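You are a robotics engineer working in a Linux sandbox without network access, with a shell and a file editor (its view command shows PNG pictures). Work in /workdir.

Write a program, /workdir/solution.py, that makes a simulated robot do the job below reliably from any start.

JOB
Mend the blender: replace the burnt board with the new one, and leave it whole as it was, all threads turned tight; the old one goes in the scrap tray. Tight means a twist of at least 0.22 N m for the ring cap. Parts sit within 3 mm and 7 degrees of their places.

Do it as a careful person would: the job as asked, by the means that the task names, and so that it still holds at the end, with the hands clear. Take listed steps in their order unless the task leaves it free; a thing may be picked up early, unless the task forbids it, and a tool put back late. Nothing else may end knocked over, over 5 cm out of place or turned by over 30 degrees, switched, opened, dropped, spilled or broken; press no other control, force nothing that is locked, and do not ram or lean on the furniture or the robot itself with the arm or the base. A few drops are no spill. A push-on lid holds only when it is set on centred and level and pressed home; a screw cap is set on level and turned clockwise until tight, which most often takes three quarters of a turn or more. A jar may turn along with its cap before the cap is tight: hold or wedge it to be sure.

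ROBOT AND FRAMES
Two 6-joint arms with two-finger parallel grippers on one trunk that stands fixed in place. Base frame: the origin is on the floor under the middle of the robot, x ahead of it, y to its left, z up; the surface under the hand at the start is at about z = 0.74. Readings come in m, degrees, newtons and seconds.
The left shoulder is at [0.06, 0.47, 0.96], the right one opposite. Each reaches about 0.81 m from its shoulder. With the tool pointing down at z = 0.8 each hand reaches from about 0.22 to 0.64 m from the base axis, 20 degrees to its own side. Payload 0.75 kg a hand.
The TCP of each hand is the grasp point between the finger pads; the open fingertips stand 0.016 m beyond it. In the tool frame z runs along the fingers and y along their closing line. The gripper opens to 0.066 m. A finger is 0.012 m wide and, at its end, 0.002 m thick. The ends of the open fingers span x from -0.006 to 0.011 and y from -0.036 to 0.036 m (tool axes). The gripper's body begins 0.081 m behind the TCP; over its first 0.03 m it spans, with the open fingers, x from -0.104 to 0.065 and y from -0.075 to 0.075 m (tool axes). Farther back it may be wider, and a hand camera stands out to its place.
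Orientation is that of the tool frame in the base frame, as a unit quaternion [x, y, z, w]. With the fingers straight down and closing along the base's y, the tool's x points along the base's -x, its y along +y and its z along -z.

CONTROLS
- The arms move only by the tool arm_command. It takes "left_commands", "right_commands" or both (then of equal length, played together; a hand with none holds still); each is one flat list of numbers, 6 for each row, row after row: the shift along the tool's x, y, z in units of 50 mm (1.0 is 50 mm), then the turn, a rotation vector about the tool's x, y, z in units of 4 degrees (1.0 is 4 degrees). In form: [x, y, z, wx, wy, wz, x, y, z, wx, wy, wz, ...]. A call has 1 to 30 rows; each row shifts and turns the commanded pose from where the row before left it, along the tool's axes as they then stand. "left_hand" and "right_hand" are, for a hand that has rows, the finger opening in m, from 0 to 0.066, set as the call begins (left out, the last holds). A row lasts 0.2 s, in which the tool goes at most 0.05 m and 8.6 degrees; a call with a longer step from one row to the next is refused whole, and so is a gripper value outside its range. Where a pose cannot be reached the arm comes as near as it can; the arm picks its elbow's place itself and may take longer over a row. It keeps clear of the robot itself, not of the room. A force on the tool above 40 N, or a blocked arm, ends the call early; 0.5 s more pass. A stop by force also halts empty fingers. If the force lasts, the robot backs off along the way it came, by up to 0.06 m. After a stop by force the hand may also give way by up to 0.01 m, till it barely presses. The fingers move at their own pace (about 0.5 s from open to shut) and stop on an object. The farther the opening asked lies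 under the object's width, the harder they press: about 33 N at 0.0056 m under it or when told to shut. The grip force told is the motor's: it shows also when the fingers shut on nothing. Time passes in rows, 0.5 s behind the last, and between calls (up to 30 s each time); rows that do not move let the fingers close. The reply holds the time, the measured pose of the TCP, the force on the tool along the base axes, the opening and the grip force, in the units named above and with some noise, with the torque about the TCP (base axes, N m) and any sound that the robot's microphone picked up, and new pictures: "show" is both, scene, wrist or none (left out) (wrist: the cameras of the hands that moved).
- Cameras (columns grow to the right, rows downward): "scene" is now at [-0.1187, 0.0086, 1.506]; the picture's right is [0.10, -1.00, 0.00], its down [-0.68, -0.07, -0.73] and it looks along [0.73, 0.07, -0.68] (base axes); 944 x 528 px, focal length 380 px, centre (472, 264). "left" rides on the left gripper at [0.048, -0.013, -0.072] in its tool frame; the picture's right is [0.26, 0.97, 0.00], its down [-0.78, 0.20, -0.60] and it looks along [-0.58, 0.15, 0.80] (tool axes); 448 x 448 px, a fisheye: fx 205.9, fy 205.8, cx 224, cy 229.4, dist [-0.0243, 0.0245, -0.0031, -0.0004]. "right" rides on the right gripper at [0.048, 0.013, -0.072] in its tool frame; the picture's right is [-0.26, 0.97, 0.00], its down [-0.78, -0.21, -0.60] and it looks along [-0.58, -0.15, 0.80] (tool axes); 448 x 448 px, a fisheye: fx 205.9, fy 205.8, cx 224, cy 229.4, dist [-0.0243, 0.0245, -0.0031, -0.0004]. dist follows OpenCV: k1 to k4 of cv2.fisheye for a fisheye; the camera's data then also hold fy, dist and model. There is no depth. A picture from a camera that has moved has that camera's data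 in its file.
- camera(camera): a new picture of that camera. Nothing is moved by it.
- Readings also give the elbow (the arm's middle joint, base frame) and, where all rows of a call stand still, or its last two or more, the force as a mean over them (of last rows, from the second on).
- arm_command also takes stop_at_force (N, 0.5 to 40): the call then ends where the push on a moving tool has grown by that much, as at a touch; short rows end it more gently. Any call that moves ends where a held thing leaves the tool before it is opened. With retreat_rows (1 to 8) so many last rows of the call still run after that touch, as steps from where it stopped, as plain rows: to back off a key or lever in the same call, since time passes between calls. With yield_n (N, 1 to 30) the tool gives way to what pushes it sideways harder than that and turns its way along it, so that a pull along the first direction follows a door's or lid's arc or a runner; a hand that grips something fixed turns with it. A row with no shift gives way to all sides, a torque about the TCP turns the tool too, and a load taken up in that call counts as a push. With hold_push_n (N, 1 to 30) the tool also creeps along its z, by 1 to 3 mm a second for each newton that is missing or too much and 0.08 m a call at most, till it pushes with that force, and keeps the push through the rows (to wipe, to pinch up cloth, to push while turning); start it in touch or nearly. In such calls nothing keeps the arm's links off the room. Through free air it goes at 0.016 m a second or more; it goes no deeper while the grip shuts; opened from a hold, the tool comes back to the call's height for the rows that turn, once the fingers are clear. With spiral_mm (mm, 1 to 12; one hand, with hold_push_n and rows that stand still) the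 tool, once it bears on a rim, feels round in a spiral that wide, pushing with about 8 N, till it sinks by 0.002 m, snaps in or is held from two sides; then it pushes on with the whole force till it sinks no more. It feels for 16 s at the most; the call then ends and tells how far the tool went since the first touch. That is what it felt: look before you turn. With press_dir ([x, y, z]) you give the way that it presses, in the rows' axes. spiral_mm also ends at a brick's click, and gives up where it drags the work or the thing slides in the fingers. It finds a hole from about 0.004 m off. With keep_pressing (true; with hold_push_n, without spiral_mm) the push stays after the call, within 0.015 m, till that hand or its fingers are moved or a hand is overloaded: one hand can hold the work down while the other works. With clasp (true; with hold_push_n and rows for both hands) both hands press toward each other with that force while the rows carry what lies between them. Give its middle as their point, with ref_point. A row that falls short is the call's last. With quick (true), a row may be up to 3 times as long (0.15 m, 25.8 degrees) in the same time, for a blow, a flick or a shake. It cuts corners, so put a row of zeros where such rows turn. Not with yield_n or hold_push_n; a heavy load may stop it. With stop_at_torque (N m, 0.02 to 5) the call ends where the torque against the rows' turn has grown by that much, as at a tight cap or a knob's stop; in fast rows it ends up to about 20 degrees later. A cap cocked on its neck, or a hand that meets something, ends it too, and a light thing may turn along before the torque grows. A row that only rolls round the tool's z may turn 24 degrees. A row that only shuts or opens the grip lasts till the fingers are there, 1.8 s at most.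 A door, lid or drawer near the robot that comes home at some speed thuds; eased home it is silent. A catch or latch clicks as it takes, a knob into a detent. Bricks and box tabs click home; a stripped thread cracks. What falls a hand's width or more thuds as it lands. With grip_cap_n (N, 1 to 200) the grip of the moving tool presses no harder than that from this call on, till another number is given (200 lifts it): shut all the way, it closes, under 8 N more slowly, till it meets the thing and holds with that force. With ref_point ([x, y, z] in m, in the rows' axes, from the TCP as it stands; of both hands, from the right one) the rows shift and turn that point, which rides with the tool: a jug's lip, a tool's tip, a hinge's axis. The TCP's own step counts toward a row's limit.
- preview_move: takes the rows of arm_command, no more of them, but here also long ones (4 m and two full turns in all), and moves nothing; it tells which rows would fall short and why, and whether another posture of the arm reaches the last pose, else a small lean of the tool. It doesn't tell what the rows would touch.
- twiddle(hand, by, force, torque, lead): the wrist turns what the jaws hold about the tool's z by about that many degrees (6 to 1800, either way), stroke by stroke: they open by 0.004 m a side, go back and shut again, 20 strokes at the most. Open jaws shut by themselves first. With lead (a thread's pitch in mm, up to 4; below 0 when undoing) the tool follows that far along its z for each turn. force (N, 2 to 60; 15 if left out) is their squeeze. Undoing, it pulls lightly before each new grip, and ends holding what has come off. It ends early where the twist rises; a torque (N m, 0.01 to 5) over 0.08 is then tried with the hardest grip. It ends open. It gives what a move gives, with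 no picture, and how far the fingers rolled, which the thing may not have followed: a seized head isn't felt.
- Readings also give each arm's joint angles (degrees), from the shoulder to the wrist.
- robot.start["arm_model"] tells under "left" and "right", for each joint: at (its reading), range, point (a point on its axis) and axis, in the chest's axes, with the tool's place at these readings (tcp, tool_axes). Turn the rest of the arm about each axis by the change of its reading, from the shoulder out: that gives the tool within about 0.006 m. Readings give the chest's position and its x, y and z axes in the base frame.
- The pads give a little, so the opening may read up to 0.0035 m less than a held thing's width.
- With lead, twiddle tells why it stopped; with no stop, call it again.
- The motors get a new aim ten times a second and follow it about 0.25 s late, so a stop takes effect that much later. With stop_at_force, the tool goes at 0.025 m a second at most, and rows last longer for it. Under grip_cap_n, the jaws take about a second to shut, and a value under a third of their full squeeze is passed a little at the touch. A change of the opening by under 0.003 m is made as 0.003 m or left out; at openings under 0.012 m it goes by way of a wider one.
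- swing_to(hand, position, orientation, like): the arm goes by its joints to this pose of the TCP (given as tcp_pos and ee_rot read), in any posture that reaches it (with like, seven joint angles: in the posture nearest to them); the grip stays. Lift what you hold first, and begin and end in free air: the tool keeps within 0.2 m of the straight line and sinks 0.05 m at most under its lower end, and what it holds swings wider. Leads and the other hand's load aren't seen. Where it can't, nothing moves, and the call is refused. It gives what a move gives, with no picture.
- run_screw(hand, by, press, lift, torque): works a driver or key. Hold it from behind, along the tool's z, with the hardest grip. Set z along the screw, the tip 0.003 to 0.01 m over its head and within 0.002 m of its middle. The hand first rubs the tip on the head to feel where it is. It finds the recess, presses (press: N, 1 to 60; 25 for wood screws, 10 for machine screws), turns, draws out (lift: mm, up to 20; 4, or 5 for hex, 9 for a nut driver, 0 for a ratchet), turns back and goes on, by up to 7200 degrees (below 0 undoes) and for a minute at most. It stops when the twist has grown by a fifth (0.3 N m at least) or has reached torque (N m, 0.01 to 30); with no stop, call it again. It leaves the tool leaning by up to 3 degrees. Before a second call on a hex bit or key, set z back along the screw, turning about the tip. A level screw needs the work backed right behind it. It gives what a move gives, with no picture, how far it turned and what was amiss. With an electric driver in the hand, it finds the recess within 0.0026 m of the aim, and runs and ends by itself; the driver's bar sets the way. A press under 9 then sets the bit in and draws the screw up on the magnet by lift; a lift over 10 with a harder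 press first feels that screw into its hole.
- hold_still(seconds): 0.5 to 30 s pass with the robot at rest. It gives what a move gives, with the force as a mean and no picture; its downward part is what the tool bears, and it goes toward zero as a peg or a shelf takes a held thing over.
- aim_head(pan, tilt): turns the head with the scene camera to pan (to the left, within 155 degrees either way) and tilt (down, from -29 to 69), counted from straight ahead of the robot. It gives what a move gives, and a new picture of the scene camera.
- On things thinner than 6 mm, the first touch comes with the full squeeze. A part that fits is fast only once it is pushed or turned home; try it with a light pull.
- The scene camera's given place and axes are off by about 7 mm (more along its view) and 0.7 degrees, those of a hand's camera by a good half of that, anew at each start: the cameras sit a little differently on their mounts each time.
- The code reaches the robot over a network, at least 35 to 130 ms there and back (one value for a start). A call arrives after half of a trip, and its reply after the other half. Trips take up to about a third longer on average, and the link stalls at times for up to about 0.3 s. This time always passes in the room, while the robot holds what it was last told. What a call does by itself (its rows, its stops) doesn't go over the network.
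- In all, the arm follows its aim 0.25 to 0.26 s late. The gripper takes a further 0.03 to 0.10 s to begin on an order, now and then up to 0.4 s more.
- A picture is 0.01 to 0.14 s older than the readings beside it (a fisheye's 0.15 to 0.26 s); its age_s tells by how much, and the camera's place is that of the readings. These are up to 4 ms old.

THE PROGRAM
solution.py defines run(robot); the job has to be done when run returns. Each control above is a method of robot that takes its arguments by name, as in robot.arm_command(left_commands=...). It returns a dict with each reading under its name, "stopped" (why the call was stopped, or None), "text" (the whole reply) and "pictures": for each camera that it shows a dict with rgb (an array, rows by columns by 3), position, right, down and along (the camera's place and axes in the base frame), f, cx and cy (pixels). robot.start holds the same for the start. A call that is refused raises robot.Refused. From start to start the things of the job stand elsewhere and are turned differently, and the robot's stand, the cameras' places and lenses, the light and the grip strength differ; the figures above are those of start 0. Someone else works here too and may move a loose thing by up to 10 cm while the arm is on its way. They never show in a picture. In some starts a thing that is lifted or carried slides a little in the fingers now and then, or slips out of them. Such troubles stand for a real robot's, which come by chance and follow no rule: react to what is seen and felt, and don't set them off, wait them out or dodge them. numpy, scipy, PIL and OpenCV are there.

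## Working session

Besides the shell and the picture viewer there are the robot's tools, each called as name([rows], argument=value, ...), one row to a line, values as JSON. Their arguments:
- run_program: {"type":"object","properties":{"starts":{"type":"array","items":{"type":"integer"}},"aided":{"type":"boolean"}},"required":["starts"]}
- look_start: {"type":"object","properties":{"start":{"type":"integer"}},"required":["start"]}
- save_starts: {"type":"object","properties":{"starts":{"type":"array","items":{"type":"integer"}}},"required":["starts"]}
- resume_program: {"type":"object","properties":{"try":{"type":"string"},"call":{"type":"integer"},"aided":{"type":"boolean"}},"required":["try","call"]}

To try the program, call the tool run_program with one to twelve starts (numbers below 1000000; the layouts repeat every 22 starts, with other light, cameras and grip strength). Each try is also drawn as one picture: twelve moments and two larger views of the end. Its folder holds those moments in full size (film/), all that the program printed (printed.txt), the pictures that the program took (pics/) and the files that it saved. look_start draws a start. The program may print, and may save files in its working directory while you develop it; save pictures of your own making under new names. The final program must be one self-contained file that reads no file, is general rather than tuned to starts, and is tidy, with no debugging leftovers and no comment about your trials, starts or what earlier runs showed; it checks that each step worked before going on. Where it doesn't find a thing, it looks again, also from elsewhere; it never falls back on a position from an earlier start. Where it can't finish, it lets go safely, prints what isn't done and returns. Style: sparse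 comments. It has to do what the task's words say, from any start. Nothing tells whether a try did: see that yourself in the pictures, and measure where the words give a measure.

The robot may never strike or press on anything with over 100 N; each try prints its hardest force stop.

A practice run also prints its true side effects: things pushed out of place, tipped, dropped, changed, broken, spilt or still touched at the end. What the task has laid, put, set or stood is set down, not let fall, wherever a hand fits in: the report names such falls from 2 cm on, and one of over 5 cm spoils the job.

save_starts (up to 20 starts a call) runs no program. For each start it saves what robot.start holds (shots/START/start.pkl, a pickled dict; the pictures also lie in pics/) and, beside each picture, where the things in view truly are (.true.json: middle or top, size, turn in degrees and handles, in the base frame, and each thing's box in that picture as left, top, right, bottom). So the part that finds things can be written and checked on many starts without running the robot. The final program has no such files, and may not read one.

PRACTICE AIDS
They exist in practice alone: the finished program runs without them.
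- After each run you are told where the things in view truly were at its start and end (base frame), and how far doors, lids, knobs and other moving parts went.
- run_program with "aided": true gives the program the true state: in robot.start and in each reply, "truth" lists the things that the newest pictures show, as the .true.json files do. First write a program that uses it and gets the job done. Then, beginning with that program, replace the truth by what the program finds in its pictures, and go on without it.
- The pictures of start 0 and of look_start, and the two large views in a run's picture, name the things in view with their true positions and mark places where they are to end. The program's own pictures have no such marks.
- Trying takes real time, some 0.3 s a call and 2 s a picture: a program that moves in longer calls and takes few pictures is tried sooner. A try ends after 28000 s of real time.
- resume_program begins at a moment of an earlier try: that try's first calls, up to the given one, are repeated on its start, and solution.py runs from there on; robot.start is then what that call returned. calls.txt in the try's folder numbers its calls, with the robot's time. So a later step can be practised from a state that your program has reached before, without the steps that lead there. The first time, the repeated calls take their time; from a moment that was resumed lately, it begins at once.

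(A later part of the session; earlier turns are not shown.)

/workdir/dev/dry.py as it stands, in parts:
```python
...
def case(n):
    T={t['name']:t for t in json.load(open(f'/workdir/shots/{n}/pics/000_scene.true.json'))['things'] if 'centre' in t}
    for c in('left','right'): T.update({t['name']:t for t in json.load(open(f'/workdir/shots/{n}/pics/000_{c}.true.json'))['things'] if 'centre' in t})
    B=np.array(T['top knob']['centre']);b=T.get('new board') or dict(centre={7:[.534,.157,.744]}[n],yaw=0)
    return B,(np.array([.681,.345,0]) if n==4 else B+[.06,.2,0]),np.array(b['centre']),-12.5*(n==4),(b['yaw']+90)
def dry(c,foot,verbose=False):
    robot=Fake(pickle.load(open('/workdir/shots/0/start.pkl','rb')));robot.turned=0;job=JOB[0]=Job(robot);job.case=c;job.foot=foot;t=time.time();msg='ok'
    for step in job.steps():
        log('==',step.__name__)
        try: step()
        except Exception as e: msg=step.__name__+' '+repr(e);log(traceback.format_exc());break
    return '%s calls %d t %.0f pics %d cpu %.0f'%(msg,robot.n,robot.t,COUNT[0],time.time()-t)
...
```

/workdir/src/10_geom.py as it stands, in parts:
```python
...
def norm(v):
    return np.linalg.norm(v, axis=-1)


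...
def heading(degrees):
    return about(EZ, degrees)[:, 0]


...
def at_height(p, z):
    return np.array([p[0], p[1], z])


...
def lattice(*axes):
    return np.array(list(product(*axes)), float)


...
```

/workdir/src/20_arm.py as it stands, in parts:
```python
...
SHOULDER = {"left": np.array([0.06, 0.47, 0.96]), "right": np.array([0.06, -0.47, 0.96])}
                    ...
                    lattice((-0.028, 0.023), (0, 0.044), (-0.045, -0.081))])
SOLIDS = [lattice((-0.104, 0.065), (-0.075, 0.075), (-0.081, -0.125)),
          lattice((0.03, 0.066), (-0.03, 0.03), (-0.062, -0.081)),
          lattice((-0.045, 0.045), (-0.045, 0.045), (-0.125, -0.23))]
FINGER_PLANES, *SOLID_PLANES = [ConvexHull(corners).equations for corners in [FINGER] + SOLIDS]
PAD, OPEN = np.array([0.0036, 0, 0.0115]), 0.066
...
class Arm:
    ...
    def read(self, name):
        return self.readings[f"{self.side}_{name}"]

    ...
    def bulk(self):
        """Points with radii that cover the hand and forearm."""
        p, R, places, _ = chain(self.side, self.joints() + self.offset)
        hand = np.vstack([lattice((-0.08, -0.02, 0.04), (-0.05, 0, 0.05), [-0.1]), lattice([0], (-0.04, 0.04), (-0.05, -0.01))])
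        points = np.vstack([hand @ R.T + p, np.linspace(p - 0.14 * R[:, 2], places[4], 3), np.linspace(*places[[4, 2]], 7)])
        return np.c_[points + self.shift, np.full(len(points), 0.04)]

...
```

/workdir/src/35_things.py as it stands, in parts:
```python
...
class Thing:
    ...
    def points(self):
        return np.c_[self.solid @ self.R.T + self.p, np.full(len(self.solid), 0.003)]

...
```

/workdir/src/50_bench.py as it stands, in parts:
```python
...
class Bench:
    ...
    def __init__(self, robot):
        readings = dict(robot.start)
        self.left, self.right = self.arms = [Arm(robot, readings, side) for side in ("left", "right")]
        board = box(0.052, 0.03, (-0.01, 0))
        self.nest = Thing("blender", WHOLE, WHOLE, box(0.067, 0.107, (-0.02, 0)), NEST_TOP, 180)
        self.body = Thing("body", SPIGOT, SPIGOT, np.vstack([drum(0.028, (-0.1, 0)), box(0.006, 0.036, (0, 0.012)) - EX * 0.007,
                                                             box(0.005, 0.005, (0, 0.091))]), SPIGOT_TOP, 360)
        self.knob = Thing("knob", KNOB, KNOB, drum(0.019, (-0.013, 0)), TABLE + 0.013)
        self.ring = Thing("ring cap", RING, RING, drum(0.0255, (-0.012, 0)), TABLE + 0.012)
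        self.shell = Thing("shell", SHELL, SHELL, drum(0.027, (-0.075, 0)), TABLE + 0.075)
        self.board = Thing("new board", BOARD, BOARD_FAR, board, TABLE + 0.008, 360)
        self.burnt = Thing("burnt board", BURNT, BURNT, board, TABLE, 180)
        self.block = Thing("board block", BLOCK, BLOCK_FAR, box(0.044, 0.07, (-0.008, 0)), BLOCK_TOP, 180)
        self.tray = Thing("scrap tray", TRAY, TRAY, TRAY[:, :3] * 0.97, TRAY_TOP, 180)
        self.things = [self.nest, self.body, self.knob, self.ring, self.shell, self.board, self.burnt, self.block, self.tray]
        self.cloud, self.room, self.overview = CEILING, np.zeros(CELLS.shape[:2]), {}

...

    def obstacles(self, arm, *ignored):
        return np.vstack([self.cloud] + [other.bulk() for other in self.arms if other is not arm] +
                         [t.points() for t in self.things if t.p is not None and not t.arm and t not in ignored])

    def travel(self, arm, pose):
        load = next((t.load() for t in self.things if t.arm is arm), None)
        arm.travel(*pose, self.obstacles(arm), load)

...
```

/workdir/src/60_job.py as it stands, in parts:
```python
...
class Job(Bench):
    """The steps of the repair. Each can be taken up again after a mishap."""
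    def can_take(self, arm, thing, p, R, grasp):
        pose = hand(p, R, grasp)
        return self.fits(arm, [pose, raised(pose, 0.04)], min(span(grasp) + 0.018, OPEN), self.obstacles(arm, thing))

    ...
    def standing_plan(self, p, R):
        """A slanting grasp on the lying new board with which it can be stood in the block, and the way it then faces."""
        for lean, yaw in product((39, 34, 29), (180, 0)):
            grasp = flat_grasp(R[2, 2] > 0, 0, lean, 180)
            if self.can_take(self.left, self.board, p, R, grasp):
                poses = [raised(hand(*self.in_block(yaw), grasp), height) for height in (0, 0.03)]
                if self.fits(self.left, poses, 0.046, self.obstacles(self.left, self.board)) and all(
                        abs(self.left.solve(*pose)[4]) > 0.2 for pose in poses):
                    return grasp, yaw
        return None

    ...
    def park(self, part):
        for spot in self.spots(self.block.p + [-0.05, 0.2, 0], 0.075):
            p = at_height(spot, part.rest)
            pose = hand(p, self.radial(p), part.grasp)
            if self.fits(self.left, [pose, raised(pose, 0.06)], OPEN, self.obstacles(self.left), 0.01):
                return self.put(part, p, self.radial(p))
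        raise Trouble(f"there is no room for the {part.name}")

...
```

View /tmp/a.png

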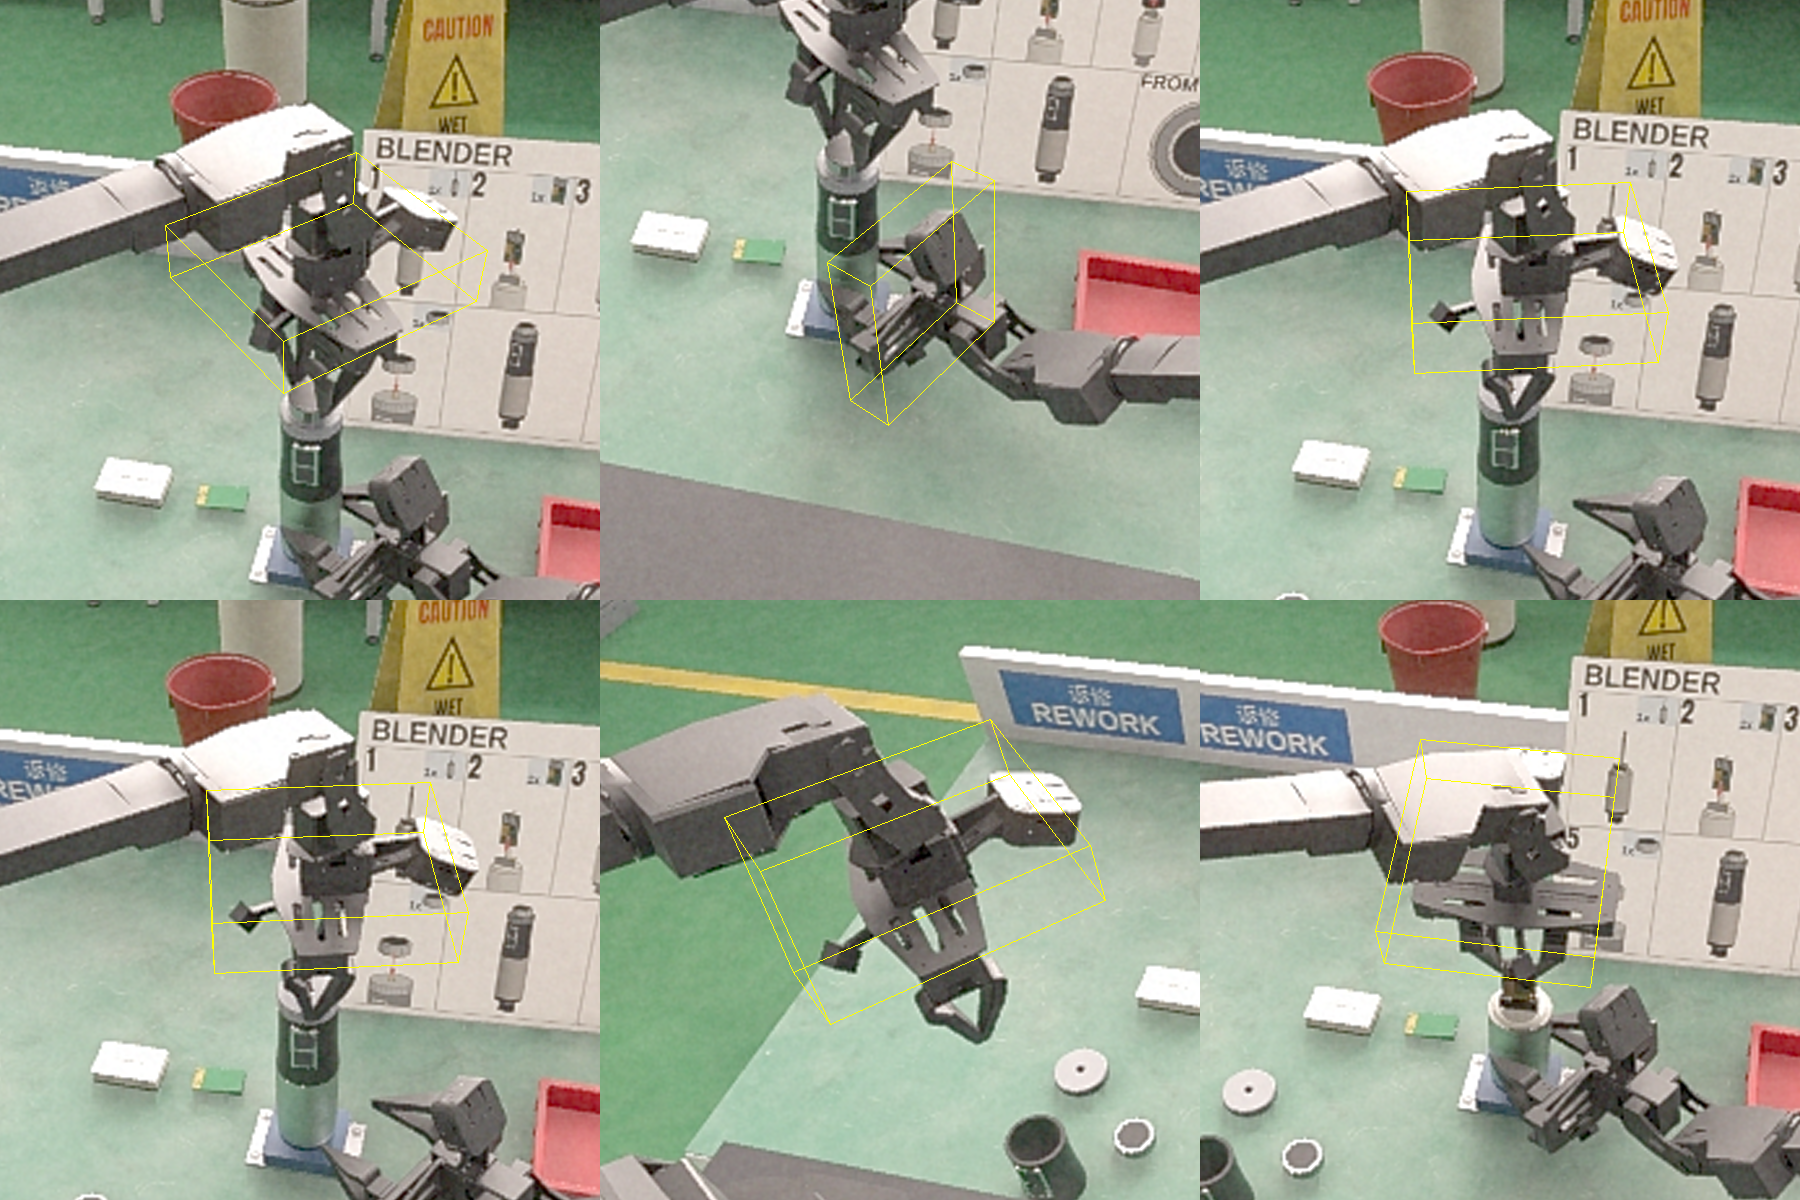

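```bash
cd /workdir; python - <<'E'
s=open('src/20_arm.py').read()
a=s.index("SOLIDS = [");b=s.index("FINGER_PLANES,")
s=s[:a]+'''SOLIDS = [np.vstack([lattice((-0.032, 0.032), (-0.075, 0.075), (-0.081, -0.125)), lattice([0.045], [0], (-0.081, -0.125))]),
          lattice((-0.108, -0.03), (-0.028, 0.028), (-0.081, -0.15)), lattice((0.03, 0.066), (-0.03, 0.03), (-0.062, -0.1)),
          lattice((-0.04, 0.04), (-0.04, 0.04), (-0.125, -0.23))]
'''+s[b:]
open('src/20_arm.py','w').write(s)
s=open('src/50_bench.py').read()
s=s.replace('''        hand = np.vstack''','''        hand = np.vstack''')
s=s.replace('''    def obstacles(self, arm, *ignored):
        return np.vstack([self.cloud] + [other.bulk() for other in self.arms if other is not arm] +
                         [t.points() for t in self.things if t.p is not None and not t.arm and t not in ignored])
''','''    def obstacles(self, ignored=None):
        return np.vstack([self.cloud] + [t.points() for t in self.things if t.p is not None and not t.arm and t is not ignored])

    def surroundings(self, arm):
        return np.vstack([self.obstacles()] + [other.bulk() for other in self.arms if other is not arm])
''')
s=s.replace("self.obstacles(arm)","self.surroundings(arm)")
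s=s.replace("box(0.067, 0.107, (-0.02, 0))","np.vstack([box(0.067, 0.075, (-0.008, 0)), box(0.067, 0.107, (-0.02, -0.019))])")
open('src/50_bench.py','w').write(s)
s=open('src/60_job.py').read()
s=s.replace("self.obstacles(arm, thing)","self.obstacles(thing)").replace("self.obstacles(self.left, self.board)","self.obstacles(self.board)").replace("self.obstacles(self.left)","self.surroundings(self.left)")
open('src/60_job.py','w').write(s)
s=open('src/20_arm.py').read()
s=s.replace("hand = np.vstack([lattice((-0.08, -0.02, 0.04), (-0.05, 0, 0.05), [-0.1]), lattice([0], (-0.04, 0.04), (-0.05, -0.01))])","hand = np.vstack([lattice((-0.08, -0.03, 0.035), [0], [-0.11]), lattice([0], (-0.045, 0.045), (-0.1, -0.055, -0.01))])")
open('src/20_arm.py','w').write(s)
E
cat > dev/dry2.py <<'E'
import sys; sys.path.insert(0,'/workdir/dev')
from dry import *
rng=np.random.default_rng(int(sys.argv[1]));bad=0
_s=Job.steps;Job.steps=lambda s:_s(s)[:2]
Job.look_around=lambda s,a:None
for k in range(int(sys.argv[2])):
    n=rng.integers(20);B,K,N,ky,ny=case(n);N=at_height(N,.744)
    while True:
        a=rng.uniform(0,360);M=N+heading(a)*rng.uniform(.03,.1);foot=max(B[0]+.15,N[0]+.07 if N[1]<B[1]+.06 else 0)
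        if norm((M-B)[:2])>.085 and norm((M-K)[:2])>.065 and M[0]>B[0]-.18 and (M[0]<foot-.05 or M[1]>B[1]+.08) and (abs(M-B-[.04,-.3,0])[:2]>[.095,.115]).any(): break
    y=rng.uniform(0,360);r=dry((B,K,M,ky,y),foot)
    if not r.startswith('ok'): bad+=1;print(n,B[:2],'board',M[:2],'yaw %.0f'%y,'r %.3f %.3f'%(norm((M-SHOULDER['left'])[:2]),norm((M-SHOULDER['right'])[:2])),r[:80],flush=True)
print(bad)
E
(timeout 570 python dev/dry.py 0 1 14 3 11 &  timeout 500 python dev/dry2.py 1 100; wait)
```

```text
14 [0.47 0.12] board [0.6162 0.0781] yaw 330 r 0.680 0.781 stand_board Trouble('neither hand can get at the new board') calls 8 t 35 pics 8
0 [0.42 0.07] [ 0.519 -0.025] 126.0 ok calls 392 t 1176 pics 88 cpu 9
1 [0.47 0.12] [ 0.456 -0.015] -66.0 ok calls 392 t 1144 pics 88 cpu 8
14 [0.47 0.12] [0.604 0.15 ] 60.0 ok calls 392 t 1143 pics 88 cpu 8
3 [0.52 0.17] [0.637 0.375] 98.0 ok calls 392 t 1128 pics 88 cpu 7
13 [0.42 0.12] board [0.5068 0.1261] yaw 161 r 0.564 0.745 stand_board Trouble('neither hand can get at the new board') calls 8 t 35 pics 3
11 [0.47 0.17] [0.39  0.204] 238.0 ok calls 392 t 1135 pics 88 cpu 8
14 [0.47 0.12] board [0.5996 0.1071] yaw 141 r 0.650 0.790 stand_board Trouble('neither hand can get at the new board') calls 8 t 34 pics 4
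7 [0.42 0.12] board [0.544  0.0907] yaw 220 r 0.615 0.741 stand_board Trouble('neither hand can get at the new board') calls 8 t 35 pics 5
1 [0.47 0.12] board [ 0.432  -0.0365] yaw 291 r 0.628 0.571 stand_board Trouble('the left arm finds no way to [ 0.425 -0.019  0.793]') calls
1 [0.47 0.12] board [0.4506 0.0345] yaw 297 r 0.585 0.638 stand_board Trouble('neither hand can get at the new board') calls 8 t 40 pics 9
1 [0.47 0.12] board [0.5261 0.0529] yaw 249 r 0.625 0.700 stand_board Trouble('neither hand can get at the new board') calls 8 t 31 pics 1
7
```

run_program(starts=[6,0,4], aided=true)

```text
start 6: the program ran to its end; ended at 528 s after 219 calls; force stops 0; side effects: rw body is still touched; rw cap is still touched; picture: runs/032_start6/film.png
truly, at the start (base frame, m): new board middle [0.481, 0.225, 0.744], turned 4.0 degrees; handle shell middle [0.42, 0.12, 0.903], turned -90.0 degrees; ring cap middle [0.42, 0.12, 0.947], turned -90.0 degrees; top knob middle [0.42, 0.12, 0.96], turned -90.0 degrees; scrap tray top [0.46, -0.18, 0.744], turned -90.0 degrees; blender body middle [0.42, 0.12, 0.854], turned -90.0 degrees; scrap tray middle [0.46, -0.18, 0.757], turned -90.0 degrees; board block middle [0.48, 0.32, 0.748], turned -90.0 degrees
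truly, at the end (base frame, m): new board middle [0.485, 0.318, 0.771], turned 91.0 degrees; handle shell middle [0.42, 0.12, 0.904], turned -90.0 degrees; ring cap middle [0.42, 0.12, 0.947], turned -90.0 degrees; top knob middle [0.42, 0.12, 0.96], turned -90.0 degrees; blender body middle [0.42, 0.12, 0.855], turned -90.0 degrees; board block middle [0.48, 0.318, 0.748], turned -89.0 degrees; scrap tray middle [0.46, -0.18, 0.757], turned -90.0 degrees; leaflet middle [0.72, -0.077, 0.873], turned -86.0 degrees
FAILED in remove_knob Trouble('the fingers have not got the knob')

start 0: the program ran to its end; ended at 1152 s after 506 calls; force stops 0; side effects: none; picture: runs/032_start0/film.png
truly, at the start (base frame, m): new board middle [0.519, -0.025, 0.744], turned 36.0 degrees; handle shell middle [0.42, 0.07, 0.903], turned -90.0 degrees; ring cap middle [0.42, 0.07, 0.947], turned -90.0 degrees; top knob middle [0.42, 0.07, 0.96], turned -90.0 degrees; scrap tray top [0.46, -0.23, 0.744], turned -90.0 degrees; blender body middle [0.42, 0.07, 0.854], turned -90.0 degrees; scrap tray middle [0.46, -0.23, 0.757], turned -90.0 degrees
truly, at the end (base frame, m): new board middle [0.485, 0.27, 0.771], turned 90.0 degrees; handle shell middle [0.338, 0.462, 0.777], turned -39.0 degrees; ring cap middle [0.401, 0.553, 0.746], turned 146.0 degrees; top knob middle [0.43, 0.462, 0.746], turned -44.0 degrees; burnt board middle [0.313, -0.019, 0.745], turned 10.0 degrees; scrap tray top [0.46, -0.23, 0.744], turned -90.0 degrees; blender body middle [0.42, 0.07, 0.854], turned -90.0 degrees; scrap tray middle [0.46, -0.23, 0.757], turned -90.0 degrees; board block middle [0.481, 0.271, 0.748], turned -90.0 degrees; leaflet middle [0.697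, -0.11, 0.873], turned -87.0 degrees
FAILED in scrap_burnt Trouble('the right hand cannot bring the burnt board to the tray')

start 4: the program ran to its end; ended at 447 s after 210 calls; force stops 0; side effects: rw board is still touched; picture: runs/032_start4/film.png
truly, at the start (base frame, m): new board middle [0.637, 0.351, 0.75], turned -114.0 degrees; handle shell middle [0.52, 0.17, 0.903], turned -90.0 degrees; ring cap middle [0.52, 0.17, 0.947], turned -90.0 degrees; top knob middle [0.52, 0.17, 0.96], turned -90.0 degrees; scrap tray top [0.56, -0.13, 0.744], turned -90.0 degrees; blender body middle [0.52, 0.17, 0.854], turned -90.0 degrees
truly, at the end (base frame, m): new board middle [0.687, 0.34, 0.79], turned 71.0 degrees; handle shell middle [0.52, 0.17, 0.903], turned -90.0 degrees; ring cap middle [0.52, 0.17, 0.947], turned -90.0 degrees; top knob middle [0.52, 0.17, 0.96], turned -90.0 degrees; scrap tray top [0.56, -0.13, 0.744], turned -90.0 degrees; board block middle [0.681, 0.345, 0.748], turned -104.0 degrees; blender body middle [0.52, 0.17, 0.854], turned -90.0 degrees; leaflet middle [0.778, 0.064, 0.873], turned -85.0 degrees
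FAILED in stand_board Trouble('the new board does not go into its place')
```

```bash
cd /workdir; cat > dev/lg.sh <<'E'
#!/bin/bash
# lg.sh run from [to]: log between checkpoints
awk -v a="CHECKPOINT $2" -v b="CHECKPOINT ${3:-zzz}" 'index($0,a){p=1} index($0,b){if(p){print;exit}} p' /workdir/runs/$1/log.txt | grep -v "^  File\|^    [~^ ]*[~^]$\|try: r=g" | cut -c1-${W:-190}
E
chmod +x dev/lg.sh; dev/lg.sh 032_start6 survey | grep -v "grip ->\|travel ->\|^ *pic" | head -130
```

```text
== CHECKPOINT survey call 0 t 0.0 real 0 cpu 0
swing -> left
swing -> right
calibrate [ 0.  -0.3  0.3  0.5 -0.1 -0.8] (0.0 0.0 -1.7) (49.1 -11.5 -67.7) 510
search [('0.36', '(418.0 120.0 765.5)', -6)]
refine 0.63 moved (1.1 -0.8 -1.8) [ 0.1 -0.1  5.8]
calibrate [ 0.   0.2 -0.2 -0.4  0.9 -0.4] (0.0 0.0 0.7) (45.6 8.3 -70.0) 599
search [('0.28', '(418.0 118.0 765.5)', 6)]
refine 0.55 moved (1.7 1.0 -0.8) [-0.  -0.2 -6.2]
search [('0.85', '(480.0 320.0 757.0)', -6)]
search [('0.47', '(460.0 -182.0 775.0)', 6)]
== CHECKPOINT stand_board call 85 t 223.2 real 83 cpu 9
find board block
  inspect board block (480.0 320.0 757.0)[yaw -6.0 z [ 0.  0. 90.]] TRUE [0.48, 0.32, 0.748] yaw -90.0 tilt 0 z [0.74, 0.757]
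    search [('0.74', '(479.0 319.0 757.0)', 0)]
    refine 1.00 moved (0.3 -0.0 0.6) [-0.  -0.1 -0.2]
  inspect -> True board block (479.3 319.0 757.6)[yaw -0.2 z [ 0.1 -0.  89.9]] TRUE [0.48, 0.32, 0.748] yaw -90.0 tilt 0 z [0.74, 0.757]
find -> None board block (479.3 319.0 757.6)[yaw -0.2 z [ 0.1 -0.  89.9]] TRUE [0.48, 0.32, 0.748] yaw -90.0 tilt 0 z [0.74, 0.757]
find new board
  search [('0.63', '(480.0 224.0 748.0)', 96), ('0.38', '(476.0 266.0 748.0)', -84), ('0.21', '(502.0 -268.0 748.0)', 0)]
  search [('0.27', '(480.0 226.0 748.0)', 96), ('0.23', '(420.0 -232.0 748.0)', -180), ('0.23', '(504.0 -118.0 748.0)', 0)]
  inspect new board (480.0 224.0 748.0)[yaw 96.0 z [ 0.  0. 90.]] TRUE [0.481, 0.225, 0.744] yaw 4.0 tilt 86 z [0.737, 0.751]
    search [('0.60', '(480.0 224.0 748.0)', 96)]
    refine 0.97 moved (0.1 -0.3 0.4) [ 0.5  2.8 -1.9]
  inspect -> True new board (480.1 223.7 748.4)[yaw 94.2 z [-2.8  0.5 87.1]] TRUE [0.481, 0.225, 0.744] yaw 4.0 tilt 86 z [0.737, 0.751]
find -> None new board (480.1 223.7 748.4)[yaw 94.2 z [-2.8  0.5 87.1]] TRUE [0.481, 0.225, 0.744] yaw 4.0 tilt 86 z [0.737, 0.751]
find new board
  inspect new board (480.1 223.7 748.4)[yaw 94.2 z [-2.8  0.5 87.1]] TRUE [0.481, 0.225, 0.744] yaw 4.0 tilt 86 z [0.737, 0.751]
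    search [('0.60', '(480.1 223.7 748.4)', 96)]
    refine 0.97 moved (-0.1 0.1 -0.1) [ 0.6  2.8 -1.9]
  inspect -> True new board (480.0 223.8 748.3)[yaw 94.1 z [-2.8  0.5 87.1]] TRUE [0.481, 0.225, 0.744] yaw 4.0 tilt 86 z [0.737, 0.751]
find -> None new board (480.0 223.8 748.3)[yaw 94.1 z [-2.8  0.5 87.1]] TRUE [0.481, 0.225, 0.744] yaw 4.0 tilt 86 z [0.737, 0.751]
take new board (480.0 223.8 748.3)[yaw 94.1 z [-2.8  0.5 87.1]] TRUE [0.481, 0.225, 0.744] yaw 4.0 tilt 86 z [0.737, 0.751]
  line -> l (480.6 216.9 793.9) err (0.2 0.1 1.1) F [-2.7, 2.3, 2.2] Tz 0.03
  glance new board (480.0 223.8 748.3)[yaw 94.1 z [-2.8  0.5 87.1]] TRUE [0.481, 0.225, 0.744] yaw 4.0 tilt 86 z [0.737, 0.751]
    refine 0.96 moved (-0.0 -0.2 0.5) [ 0.  -0.1 -0.2]
  glance -> None new board (480.0 223.6 748.8)[yaw 93.9 z [-2.8  0.5 87.2]] TRUE [0.481, 0.225, 0.744] yaw 4.0 tilt 86 z [0.737, 0.751]
  close_on new board (480.0 223.6 748.8)[yaw 93.9 z [-2.8  0.5 87.2]] TRUE [0.481, 0.225, 0.744] yaw 4.0 tilt 86 z [0.737, 0.751]
    line -> l (480.6 216.7 786.3) err (-0.3 -0.2 -1.3) F [-8.2, 4.4, 2.5] Tz -0.02
    line -> l (480.6 216.7 767.3) err (-1.0 0.2 -1.7) F [-1.0, 0.6, 3.4] Tz 0.05
    line -> l (480.6 216.7 762.3) err (-1.9 1.7 -1.5) F [-0.3, 0.5, 2.4] Tz -0.06
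    line -> l (480.6 216.7 759.3) err (-0.0 0.7 0.2) F [-8.2, 4.5, 3.3] Tz 0.01
  close_on -> None new board (480.0 223.6 748.8)[yaw 93.9 z [-2.8  0.5 87.2]] TRUE [0.481, 0.225, 0.744] yaw 4.0 tilt 86 z [0.737, 0.751]
take -> None new board (480.0 223.6 748.8)[yaw 93.9 z [-2.8  0.5 87.2]] TRUE [0.481, 0.225, 0.744] yaw 4.0 tilt 86 z [0.737, 0.751]
line -> l (480.5 217.6 789.6) err (-1.3 1.6 -2.2) F [-0.8, -0.2, -5.9] Tz 0.02
put new board grasp (-10.1 0.1 -1.0)
  check_hold new board grasp (-10.1 0.1 -1.0)
    refine 0.92 moved (0.1 -0.4 0.3) [-0.  -0.5 -0.1]
  check_hold -> None new board (312.2 430.7 790.3)[yaw -99.9 z [-3.5 -0.1 86.5]] TRUE [0.313, 0.432, 0.786] yaw 170.0 tilt 85 z [0.778, 0.793] grasp (-10.5 -0.1 -1.4)
  line -> l (310.9 436.0 766.6) err (3.2 -0.3 3.6) F [1.8, 0.4, 4.0] Tz 0.05
  line -> l (310.9 436.0 766.6) err (0.3 -0.6 0.3) F [2.5, -0.1, 4.2] Tz 0.05
  line -> l (310.9 436.0 757.1) err (1.9 1.3 1.7) F [-9.5, 1.1, 15.4] Tz 0.01
  let_go new board grasp (-10.5 -0.1 -1.4)
    line -> l (313.1 437.3 794.0) err (2.6 -0.2 3.9) F [-0.5, -0.5, -6.5] Tz -0.07
  let_go -> None new board (312.2 431.3 748.3)[yaw -99.8 z [-4.2  0.3 85.8]] TRUE [0.313, 0.432, 0.744] yaw 170.0 tilt 86 z [0.737, 0.751]
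put -> None new board (312.2 431.3 748.0)[yaw -100.0 z [-4.  0. 86.]] TRUE [0.313, 0.432, 0.744] yaw 170.0 tilt 86 z [0.737, 0.751]
find board block
  inspect board block (479.3 319.0 757.6)[yaw -0.2 z [ 0.1 -0.  89.9]] TRUE [0.48, 0.32, 0.748] yaw -90.0 tilt 0 z [0.74, 0.757]
    search [('0.75', '(479.3 319.0 757.6)', 0)]
    refine 0.99 moved (-0.3 -0.1 0.6) [-0.  -0.1 -0.3]
  inspect -> True board block (479.1 318.8 758.3)[yaw -0.3 z [ 0.1 -0.  89.9]] TRUE [0.48, 0.32, 0.748] yaw -90.0 tilt 0 z [0.74, 0.757]
find -> None board block (479.1 318.8 758.3)[yaw -0.3 z [ 0.1 -0.  89.9]] TRUE [0.48, 0.32, 0.748] yaw -90.0 tilt 0 z [0.74, 0.757]
find new board
  inspect new board (312.2 431.3 748.0)[yaw -100.0 z [-4.  0. 86.]] TRUE [0.313, 0.432, 0.744] yaw 170.0 tilt 86 z [0.737, 0.751]
    search [('0.60', '(312.2 430.3 748.0)', -102)]
    refine 0.97 moved (-0.3 0.4 0.5) [1.4 2.3 2.1]
  inspect -> True new board (311.9 430.7 748.5)[yaw -99.8 z [-2.2  1.5 87.3]] TRUE [0.313, 0.432, 0.744] yaw 170.0 tilt 86 z [0.737, 0.751]
find -> None new board (311.9 430.7 748.5)[yaw -99.8 z [-2.2  1.5 87.3]] TRUE [0.313, 0.432, 0.744] yaw 170.0 tilt 86 z [0.737, 0.751]
take new board (311.9 430.7 748.5)[yaw -99.8 z [-2.2  1.5 87.3]] TRUE [0.313, 0.432, 0.744] yaw 170.0 tilt 86 z [0.737, 0.751]
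  line -> l (315.2 451.2 792.1) err (-0.4 0.8 -1.6) F [2.1, 1.6, 4.2] Tz -0.08
  glance new board (311.9 430.7 748.5)[yaw -99.8 z [-2.2  1.5 87.3]] TRUE [0.313, 0.432, 0.744] yaw 170.0 tilt 86 z [0.737, 0.751]
    refine 1.00 moved (0.0 -0.3 0.6) [-0.1 -0.   0.3]
  glance -> None new board (311.9 430.4 749.1)[yaw -99.5 z [-2.2  1.4 87.4]] TRUE [0.313, 0.432, 0.744] yaw 170.0 tilt 86 z [0.737, 0.751]
  close_on new board (311.9 430.4 749.1)[yaw -99.5 z [-2.2  1.4 87.4]] TRUE [0.313, 0.432, 0.744] yaw 170.0 tilt 86 z [0.737, 0.751]
    line -> l (315.2 450.9 784.7) err (-0.2 0.5 0.6) F [1.1, 1.8, 4.8] Tz -0.10
    line -> l (315.2 450.9 765.7) err (4.0 -0.5 0.4) F [-2.6, -0.2, 5.0] Tz -0.08
    line -> l (315.2 450.9 760.7) err (0.8 0.3 0.4) F [2.6, 0.8, 3.0] Tz -0.09
    line -> l (315.2 450.9 757.7) err (-0.1 0.9 0.4) F [-4.9, -2.7, 2.8] Tz 0.13
    line -> l (315.2 450.9 757.7) err (3.2 -0.5 1.3) F [4.5, 3.0, -6.2] Tz -0.11
    line -> l (315.2 450.9 757.7) err (-1.8 1.1 -1.4) F [2.2, 1.1, 2.6] Tz -0.03
  close_on -> None new board (311.9 430.4 749.1)[yaw -99.5 z [-2.2  1.4 87.4]] TRUE [0.312, 0.432, 0.745] yaw 171.0 tilt 86 z [0.738, 0.752]
take -> None new board (311.9 430.4 749.1)[yaw -99.5 z [-2.2  1.4 87.4]] TRUE [0.312, 0.432, 0.745] yaw 171.0 tilt 86 z [0.738, 0.752]
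line -> l (314.7 452.3 796.8) err (-0.0 -0.4 1.4) F [5.4, 1.4, -5.8] Tz 0.09
line -> l (471.3 319.7 835.6) err (-1.4 2.3 -0.8) F [2.2, -0.7, 2.7] Tz -0.02
line -> l (471.3 319.7 835.6) err (-0.9 0.9 -2.3) F [-5.2, 3.4, 2.8] Tz 0.00
line -> l (471.3 319.7 835.6) err (-0.9 -0.8 1.2) F [6.0, -4.5, -5.8] Tz 0.05
line -> l (471.3 319.7 835.6) err (-1.4 0.7 -0.2) F [-4.3, 3.8, 3.7] Tz -0.04
line -> l (471.3 319.7 835.6) err (-0.8 1.5 -0.1) F [-5.9, 2.9, 2.4] Tz 0.03
check_hold new board grasp (-12.3 -0.8 0.1)
  refine 1.00 moved (-0.8 0.9 -0.6) [-0.1 -0.8 -0.2]
check_hold -> None new board (476.0 321.1 811.4)[yaw -179.8 z [-89.5   0.1  -0.5]] TRUE [0.481, 0.322, 0.811] yaw 92.0 tilt 1 z [0.785, 0.837] grasp (-13.0 0.2 -0.6)
glance board block (479.1 318.8 758.3)[yaw -0.3 z [ 0.1 -0.  89.9]] TRUE [0.48, 0.32, 0.748] yaw -90.0 tilt 0 z [0.74, 0.757]
  refine 1.00 moved (-0.6 0.3 -0.2) [-0.  -0.1  0.1]
glance -> None board block (478.5 319.2 758.1)[yaw -0.1 z [ 0.2 -0.1 89.8]] TRUE [0.48, 0.32, 0.748] yaw -90.0 tilt 0 z [0.74, 0.757]
line -> l (471.6 319.0 816.1) err (1.2 1.2 1.1) F [-5.5, 2.9, 4.5] Tz -0.02
line -> l (471.6 319.0 816.1) err (1.8 2.0 0.6) F [-5.1, 4.2, 3.4] Tz -0.12
line -> l (471.6 319.0 816.1) err (-0.2 -0.3 0.2) F [4.7, -3.4, -6.8] Tz 0.14
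check_hold new board grasp (-13.0 0.2 -0.6)
  refine 1.00 moved (-0.2 0.1 -0.0) [-0.  -0.3 -0.2]
check_hold -> None new board (477.2 319.1 793.3)[yaw -179.8 z [-89.4   0.5  -0.4]] TRUE [0.482, 0.32, 0.793] yaw 92.0 tilt 1 z [0.767, 0.819] grasp (-13.0 0.2 -0.8)
glance board block (478.5 319.2 758.1)[yaw -0.1 z [ 0.2 -0.1 89.8]] TRUE [0.48, 0.32, 0.748] yaw -90.0 tilt 0 z [0.74, 0.757]
  refine 0.87 moved (0.1 -0.0 -0.0) [ 0.   0.  -0.1]
glance -> None board block (478.6 319.1 758.1)[yaw -0.2 z [ 0.2 -0.  89.8]] TRUE [0.48, 0.32, 0.748] yaw -90.0 tilt 0 z [0.74, 0.757]
seat new board grasp (-13.0 0.2 -0.8)
  line -> l (472.0 318.9 811.2) err (0.5 -0.7 -0.1) F [-4.1, 1.7, 4.2] Tz 0.00
  line -> l (472.0 318.9 811.2) err (1.0 0.2 0.7) F [4.8, -2.4, -5.0] Tz -0.06
  line -> l (472.0 318.9 811.2) err (0.0 -1.7 0.3) F [3.6, -2.7, -6.2] Tz 0.15
  line -> l (472.0 318.9 811.2) err (-0.3 -0.7 -0.1) F [4.0, -2.7, -6.2] Tz -0.04
  line -> l (472.0 318.9 811.2) err (-0.5 -0.0 0.2) F [5.1, -3.1, -5.3] Tz -0.10
  line -> l (472.0 318.9 801.7) err (1.5 -0.1 2.1) F [-4.8, 3.2, 5.4] Tz -0.10
  line -> l (472.0 318.9 794.2) err (1.3 -1.6 2.2) F [-3.0, 4.4, 4.1] Tz 0.02
seat -> None new board (477.2 319.1 793.3)[yaw -179.8 z [-89.4   0.5  -0.4]] TRUE [0.484, 0.318, 0.773] yaw 91.0 tilt 0 z [0.747, 0.799] grasp (-13.0 0.2 -0.8)
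let_go new board grasp (-13.0 0.2 -0.8)
  line -> l (473.4 317.0 831.7) err (-0.6 0.6 -1.4) F [4.8, -3.7, -6.1] Tz 0.02
let_go -> None new board (479.5 317.2 773.5)[yaw 179.7 z [-88.8   0.6  -1. ]] TRUE [0.485, 0.318, 0.771] yaw 91.0 tilt 2 z [0.745, 0.797]
== CHECKPOINT hold_body call 182 t 450.2 real 159 cpu 13
line -> r (387.5 67.4 845.5) err (0.4 -0.1 -3.9) F [-4.7, -6.6, 5.1] Tz -0.06
line -> r (387.5 67.4 845.5) err (0.3 -0.0 -3.7) F [4.7, 6.3, -6.0] Tz 0.00
line -> r (387.5 67.4 845.5) err (-1.0 0.0 -2.1) F [4.5, 7.3, -5.5] Tz -0.09
line -> r (387.5 67.4 845.5) err (-1.9 0.2 -2.2) F [4.6, 5.1, -7.0] Tz 0.09
line -> r (387.5 67.4 845.5) err (-1.2 -0.1 -1.6) F [-1.0, -1.3, -5.4] Tz 0.04
line -> r (400.5 88.7 845.5) err (-0.4 -0.3 -1.1) F [-5.0, -7.9, 4.3] Tz -0.04
line -> r (400.5 88.7 845.5) err (-0.0 -0.4 -1.8) F [-0.7, -0.6, -5.5] Tz 0.00
line -> r (400.5 88.7 845.5) err (0.2 0.4 -0.1) F [0.0, -1.0, -4.8] Tz 0.02
line -> r (413.5 110.1 845.5) err (-1.5 1.4 0.3) F [-4.8, -9.1, 4.2] Tz -0.04
== CHECKPOINT remove_knob call 198 t 480.1 real 169 cpu 13
inspect knob (419.1 119.2 967.0)[yaw -0.2 z [ 0.  0. 90.]] TRUE [0.42, 0.12, 0.96] yaw -90.0 tilt 0 z [0.954, 0.967]
  search [('0.57', '(418.1 119.2 967.0)', 0)]
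  refine 0.95 moved (-0.2 -0.6 -1.7) [-0.  0. -0.]
inspect -> True knob (417.9 118.6 965.3)[yaw -0.2 z [-0. -0. 90.]] TRUE [0.42, 0.12, 0.96] yaw -90.0 tilt 0 z [0.954, 0.967]
```

```bash
cd /workdir; wc -l src/*.py dev/*.py; ls runs | tail -8
```

```text
    79 src/10_geom.py
   246 src/20_arm.py
   157 src/30_sight.py
    59 src/35_things.py
    87 src/40_calib.py
   257 src/50_bench.py
   383 src/60_job.py
    20 dev/cal6.py
   117 dev/core.py
    20 dev/crop.py
    66 dev/dry.py
    13 dev/dry2.py
    45 dev/feat.py
    26 dev/fit2.py
    39 dev/fit3.py
     9 dev/fit4.py
    35 dev/fit5.py
    50 dev/fit_finger.py
    76 dev/fit_obj.py
    13 dev/kin0.py
    97 dev/lib0.py
    10 dev/mont.py
     8 dev/ov.py
     9 dev/plot.py
    10 dev/t_cal.py
    15 dev/t_cloud.py
    17 dev/t_find.py
    12 dev/top.py
    82 dev/vis0.py
  2057 total
030_start4
030_start7
031_start0
031_start4
031_start6
032_start0
032_start4
032_start6
```

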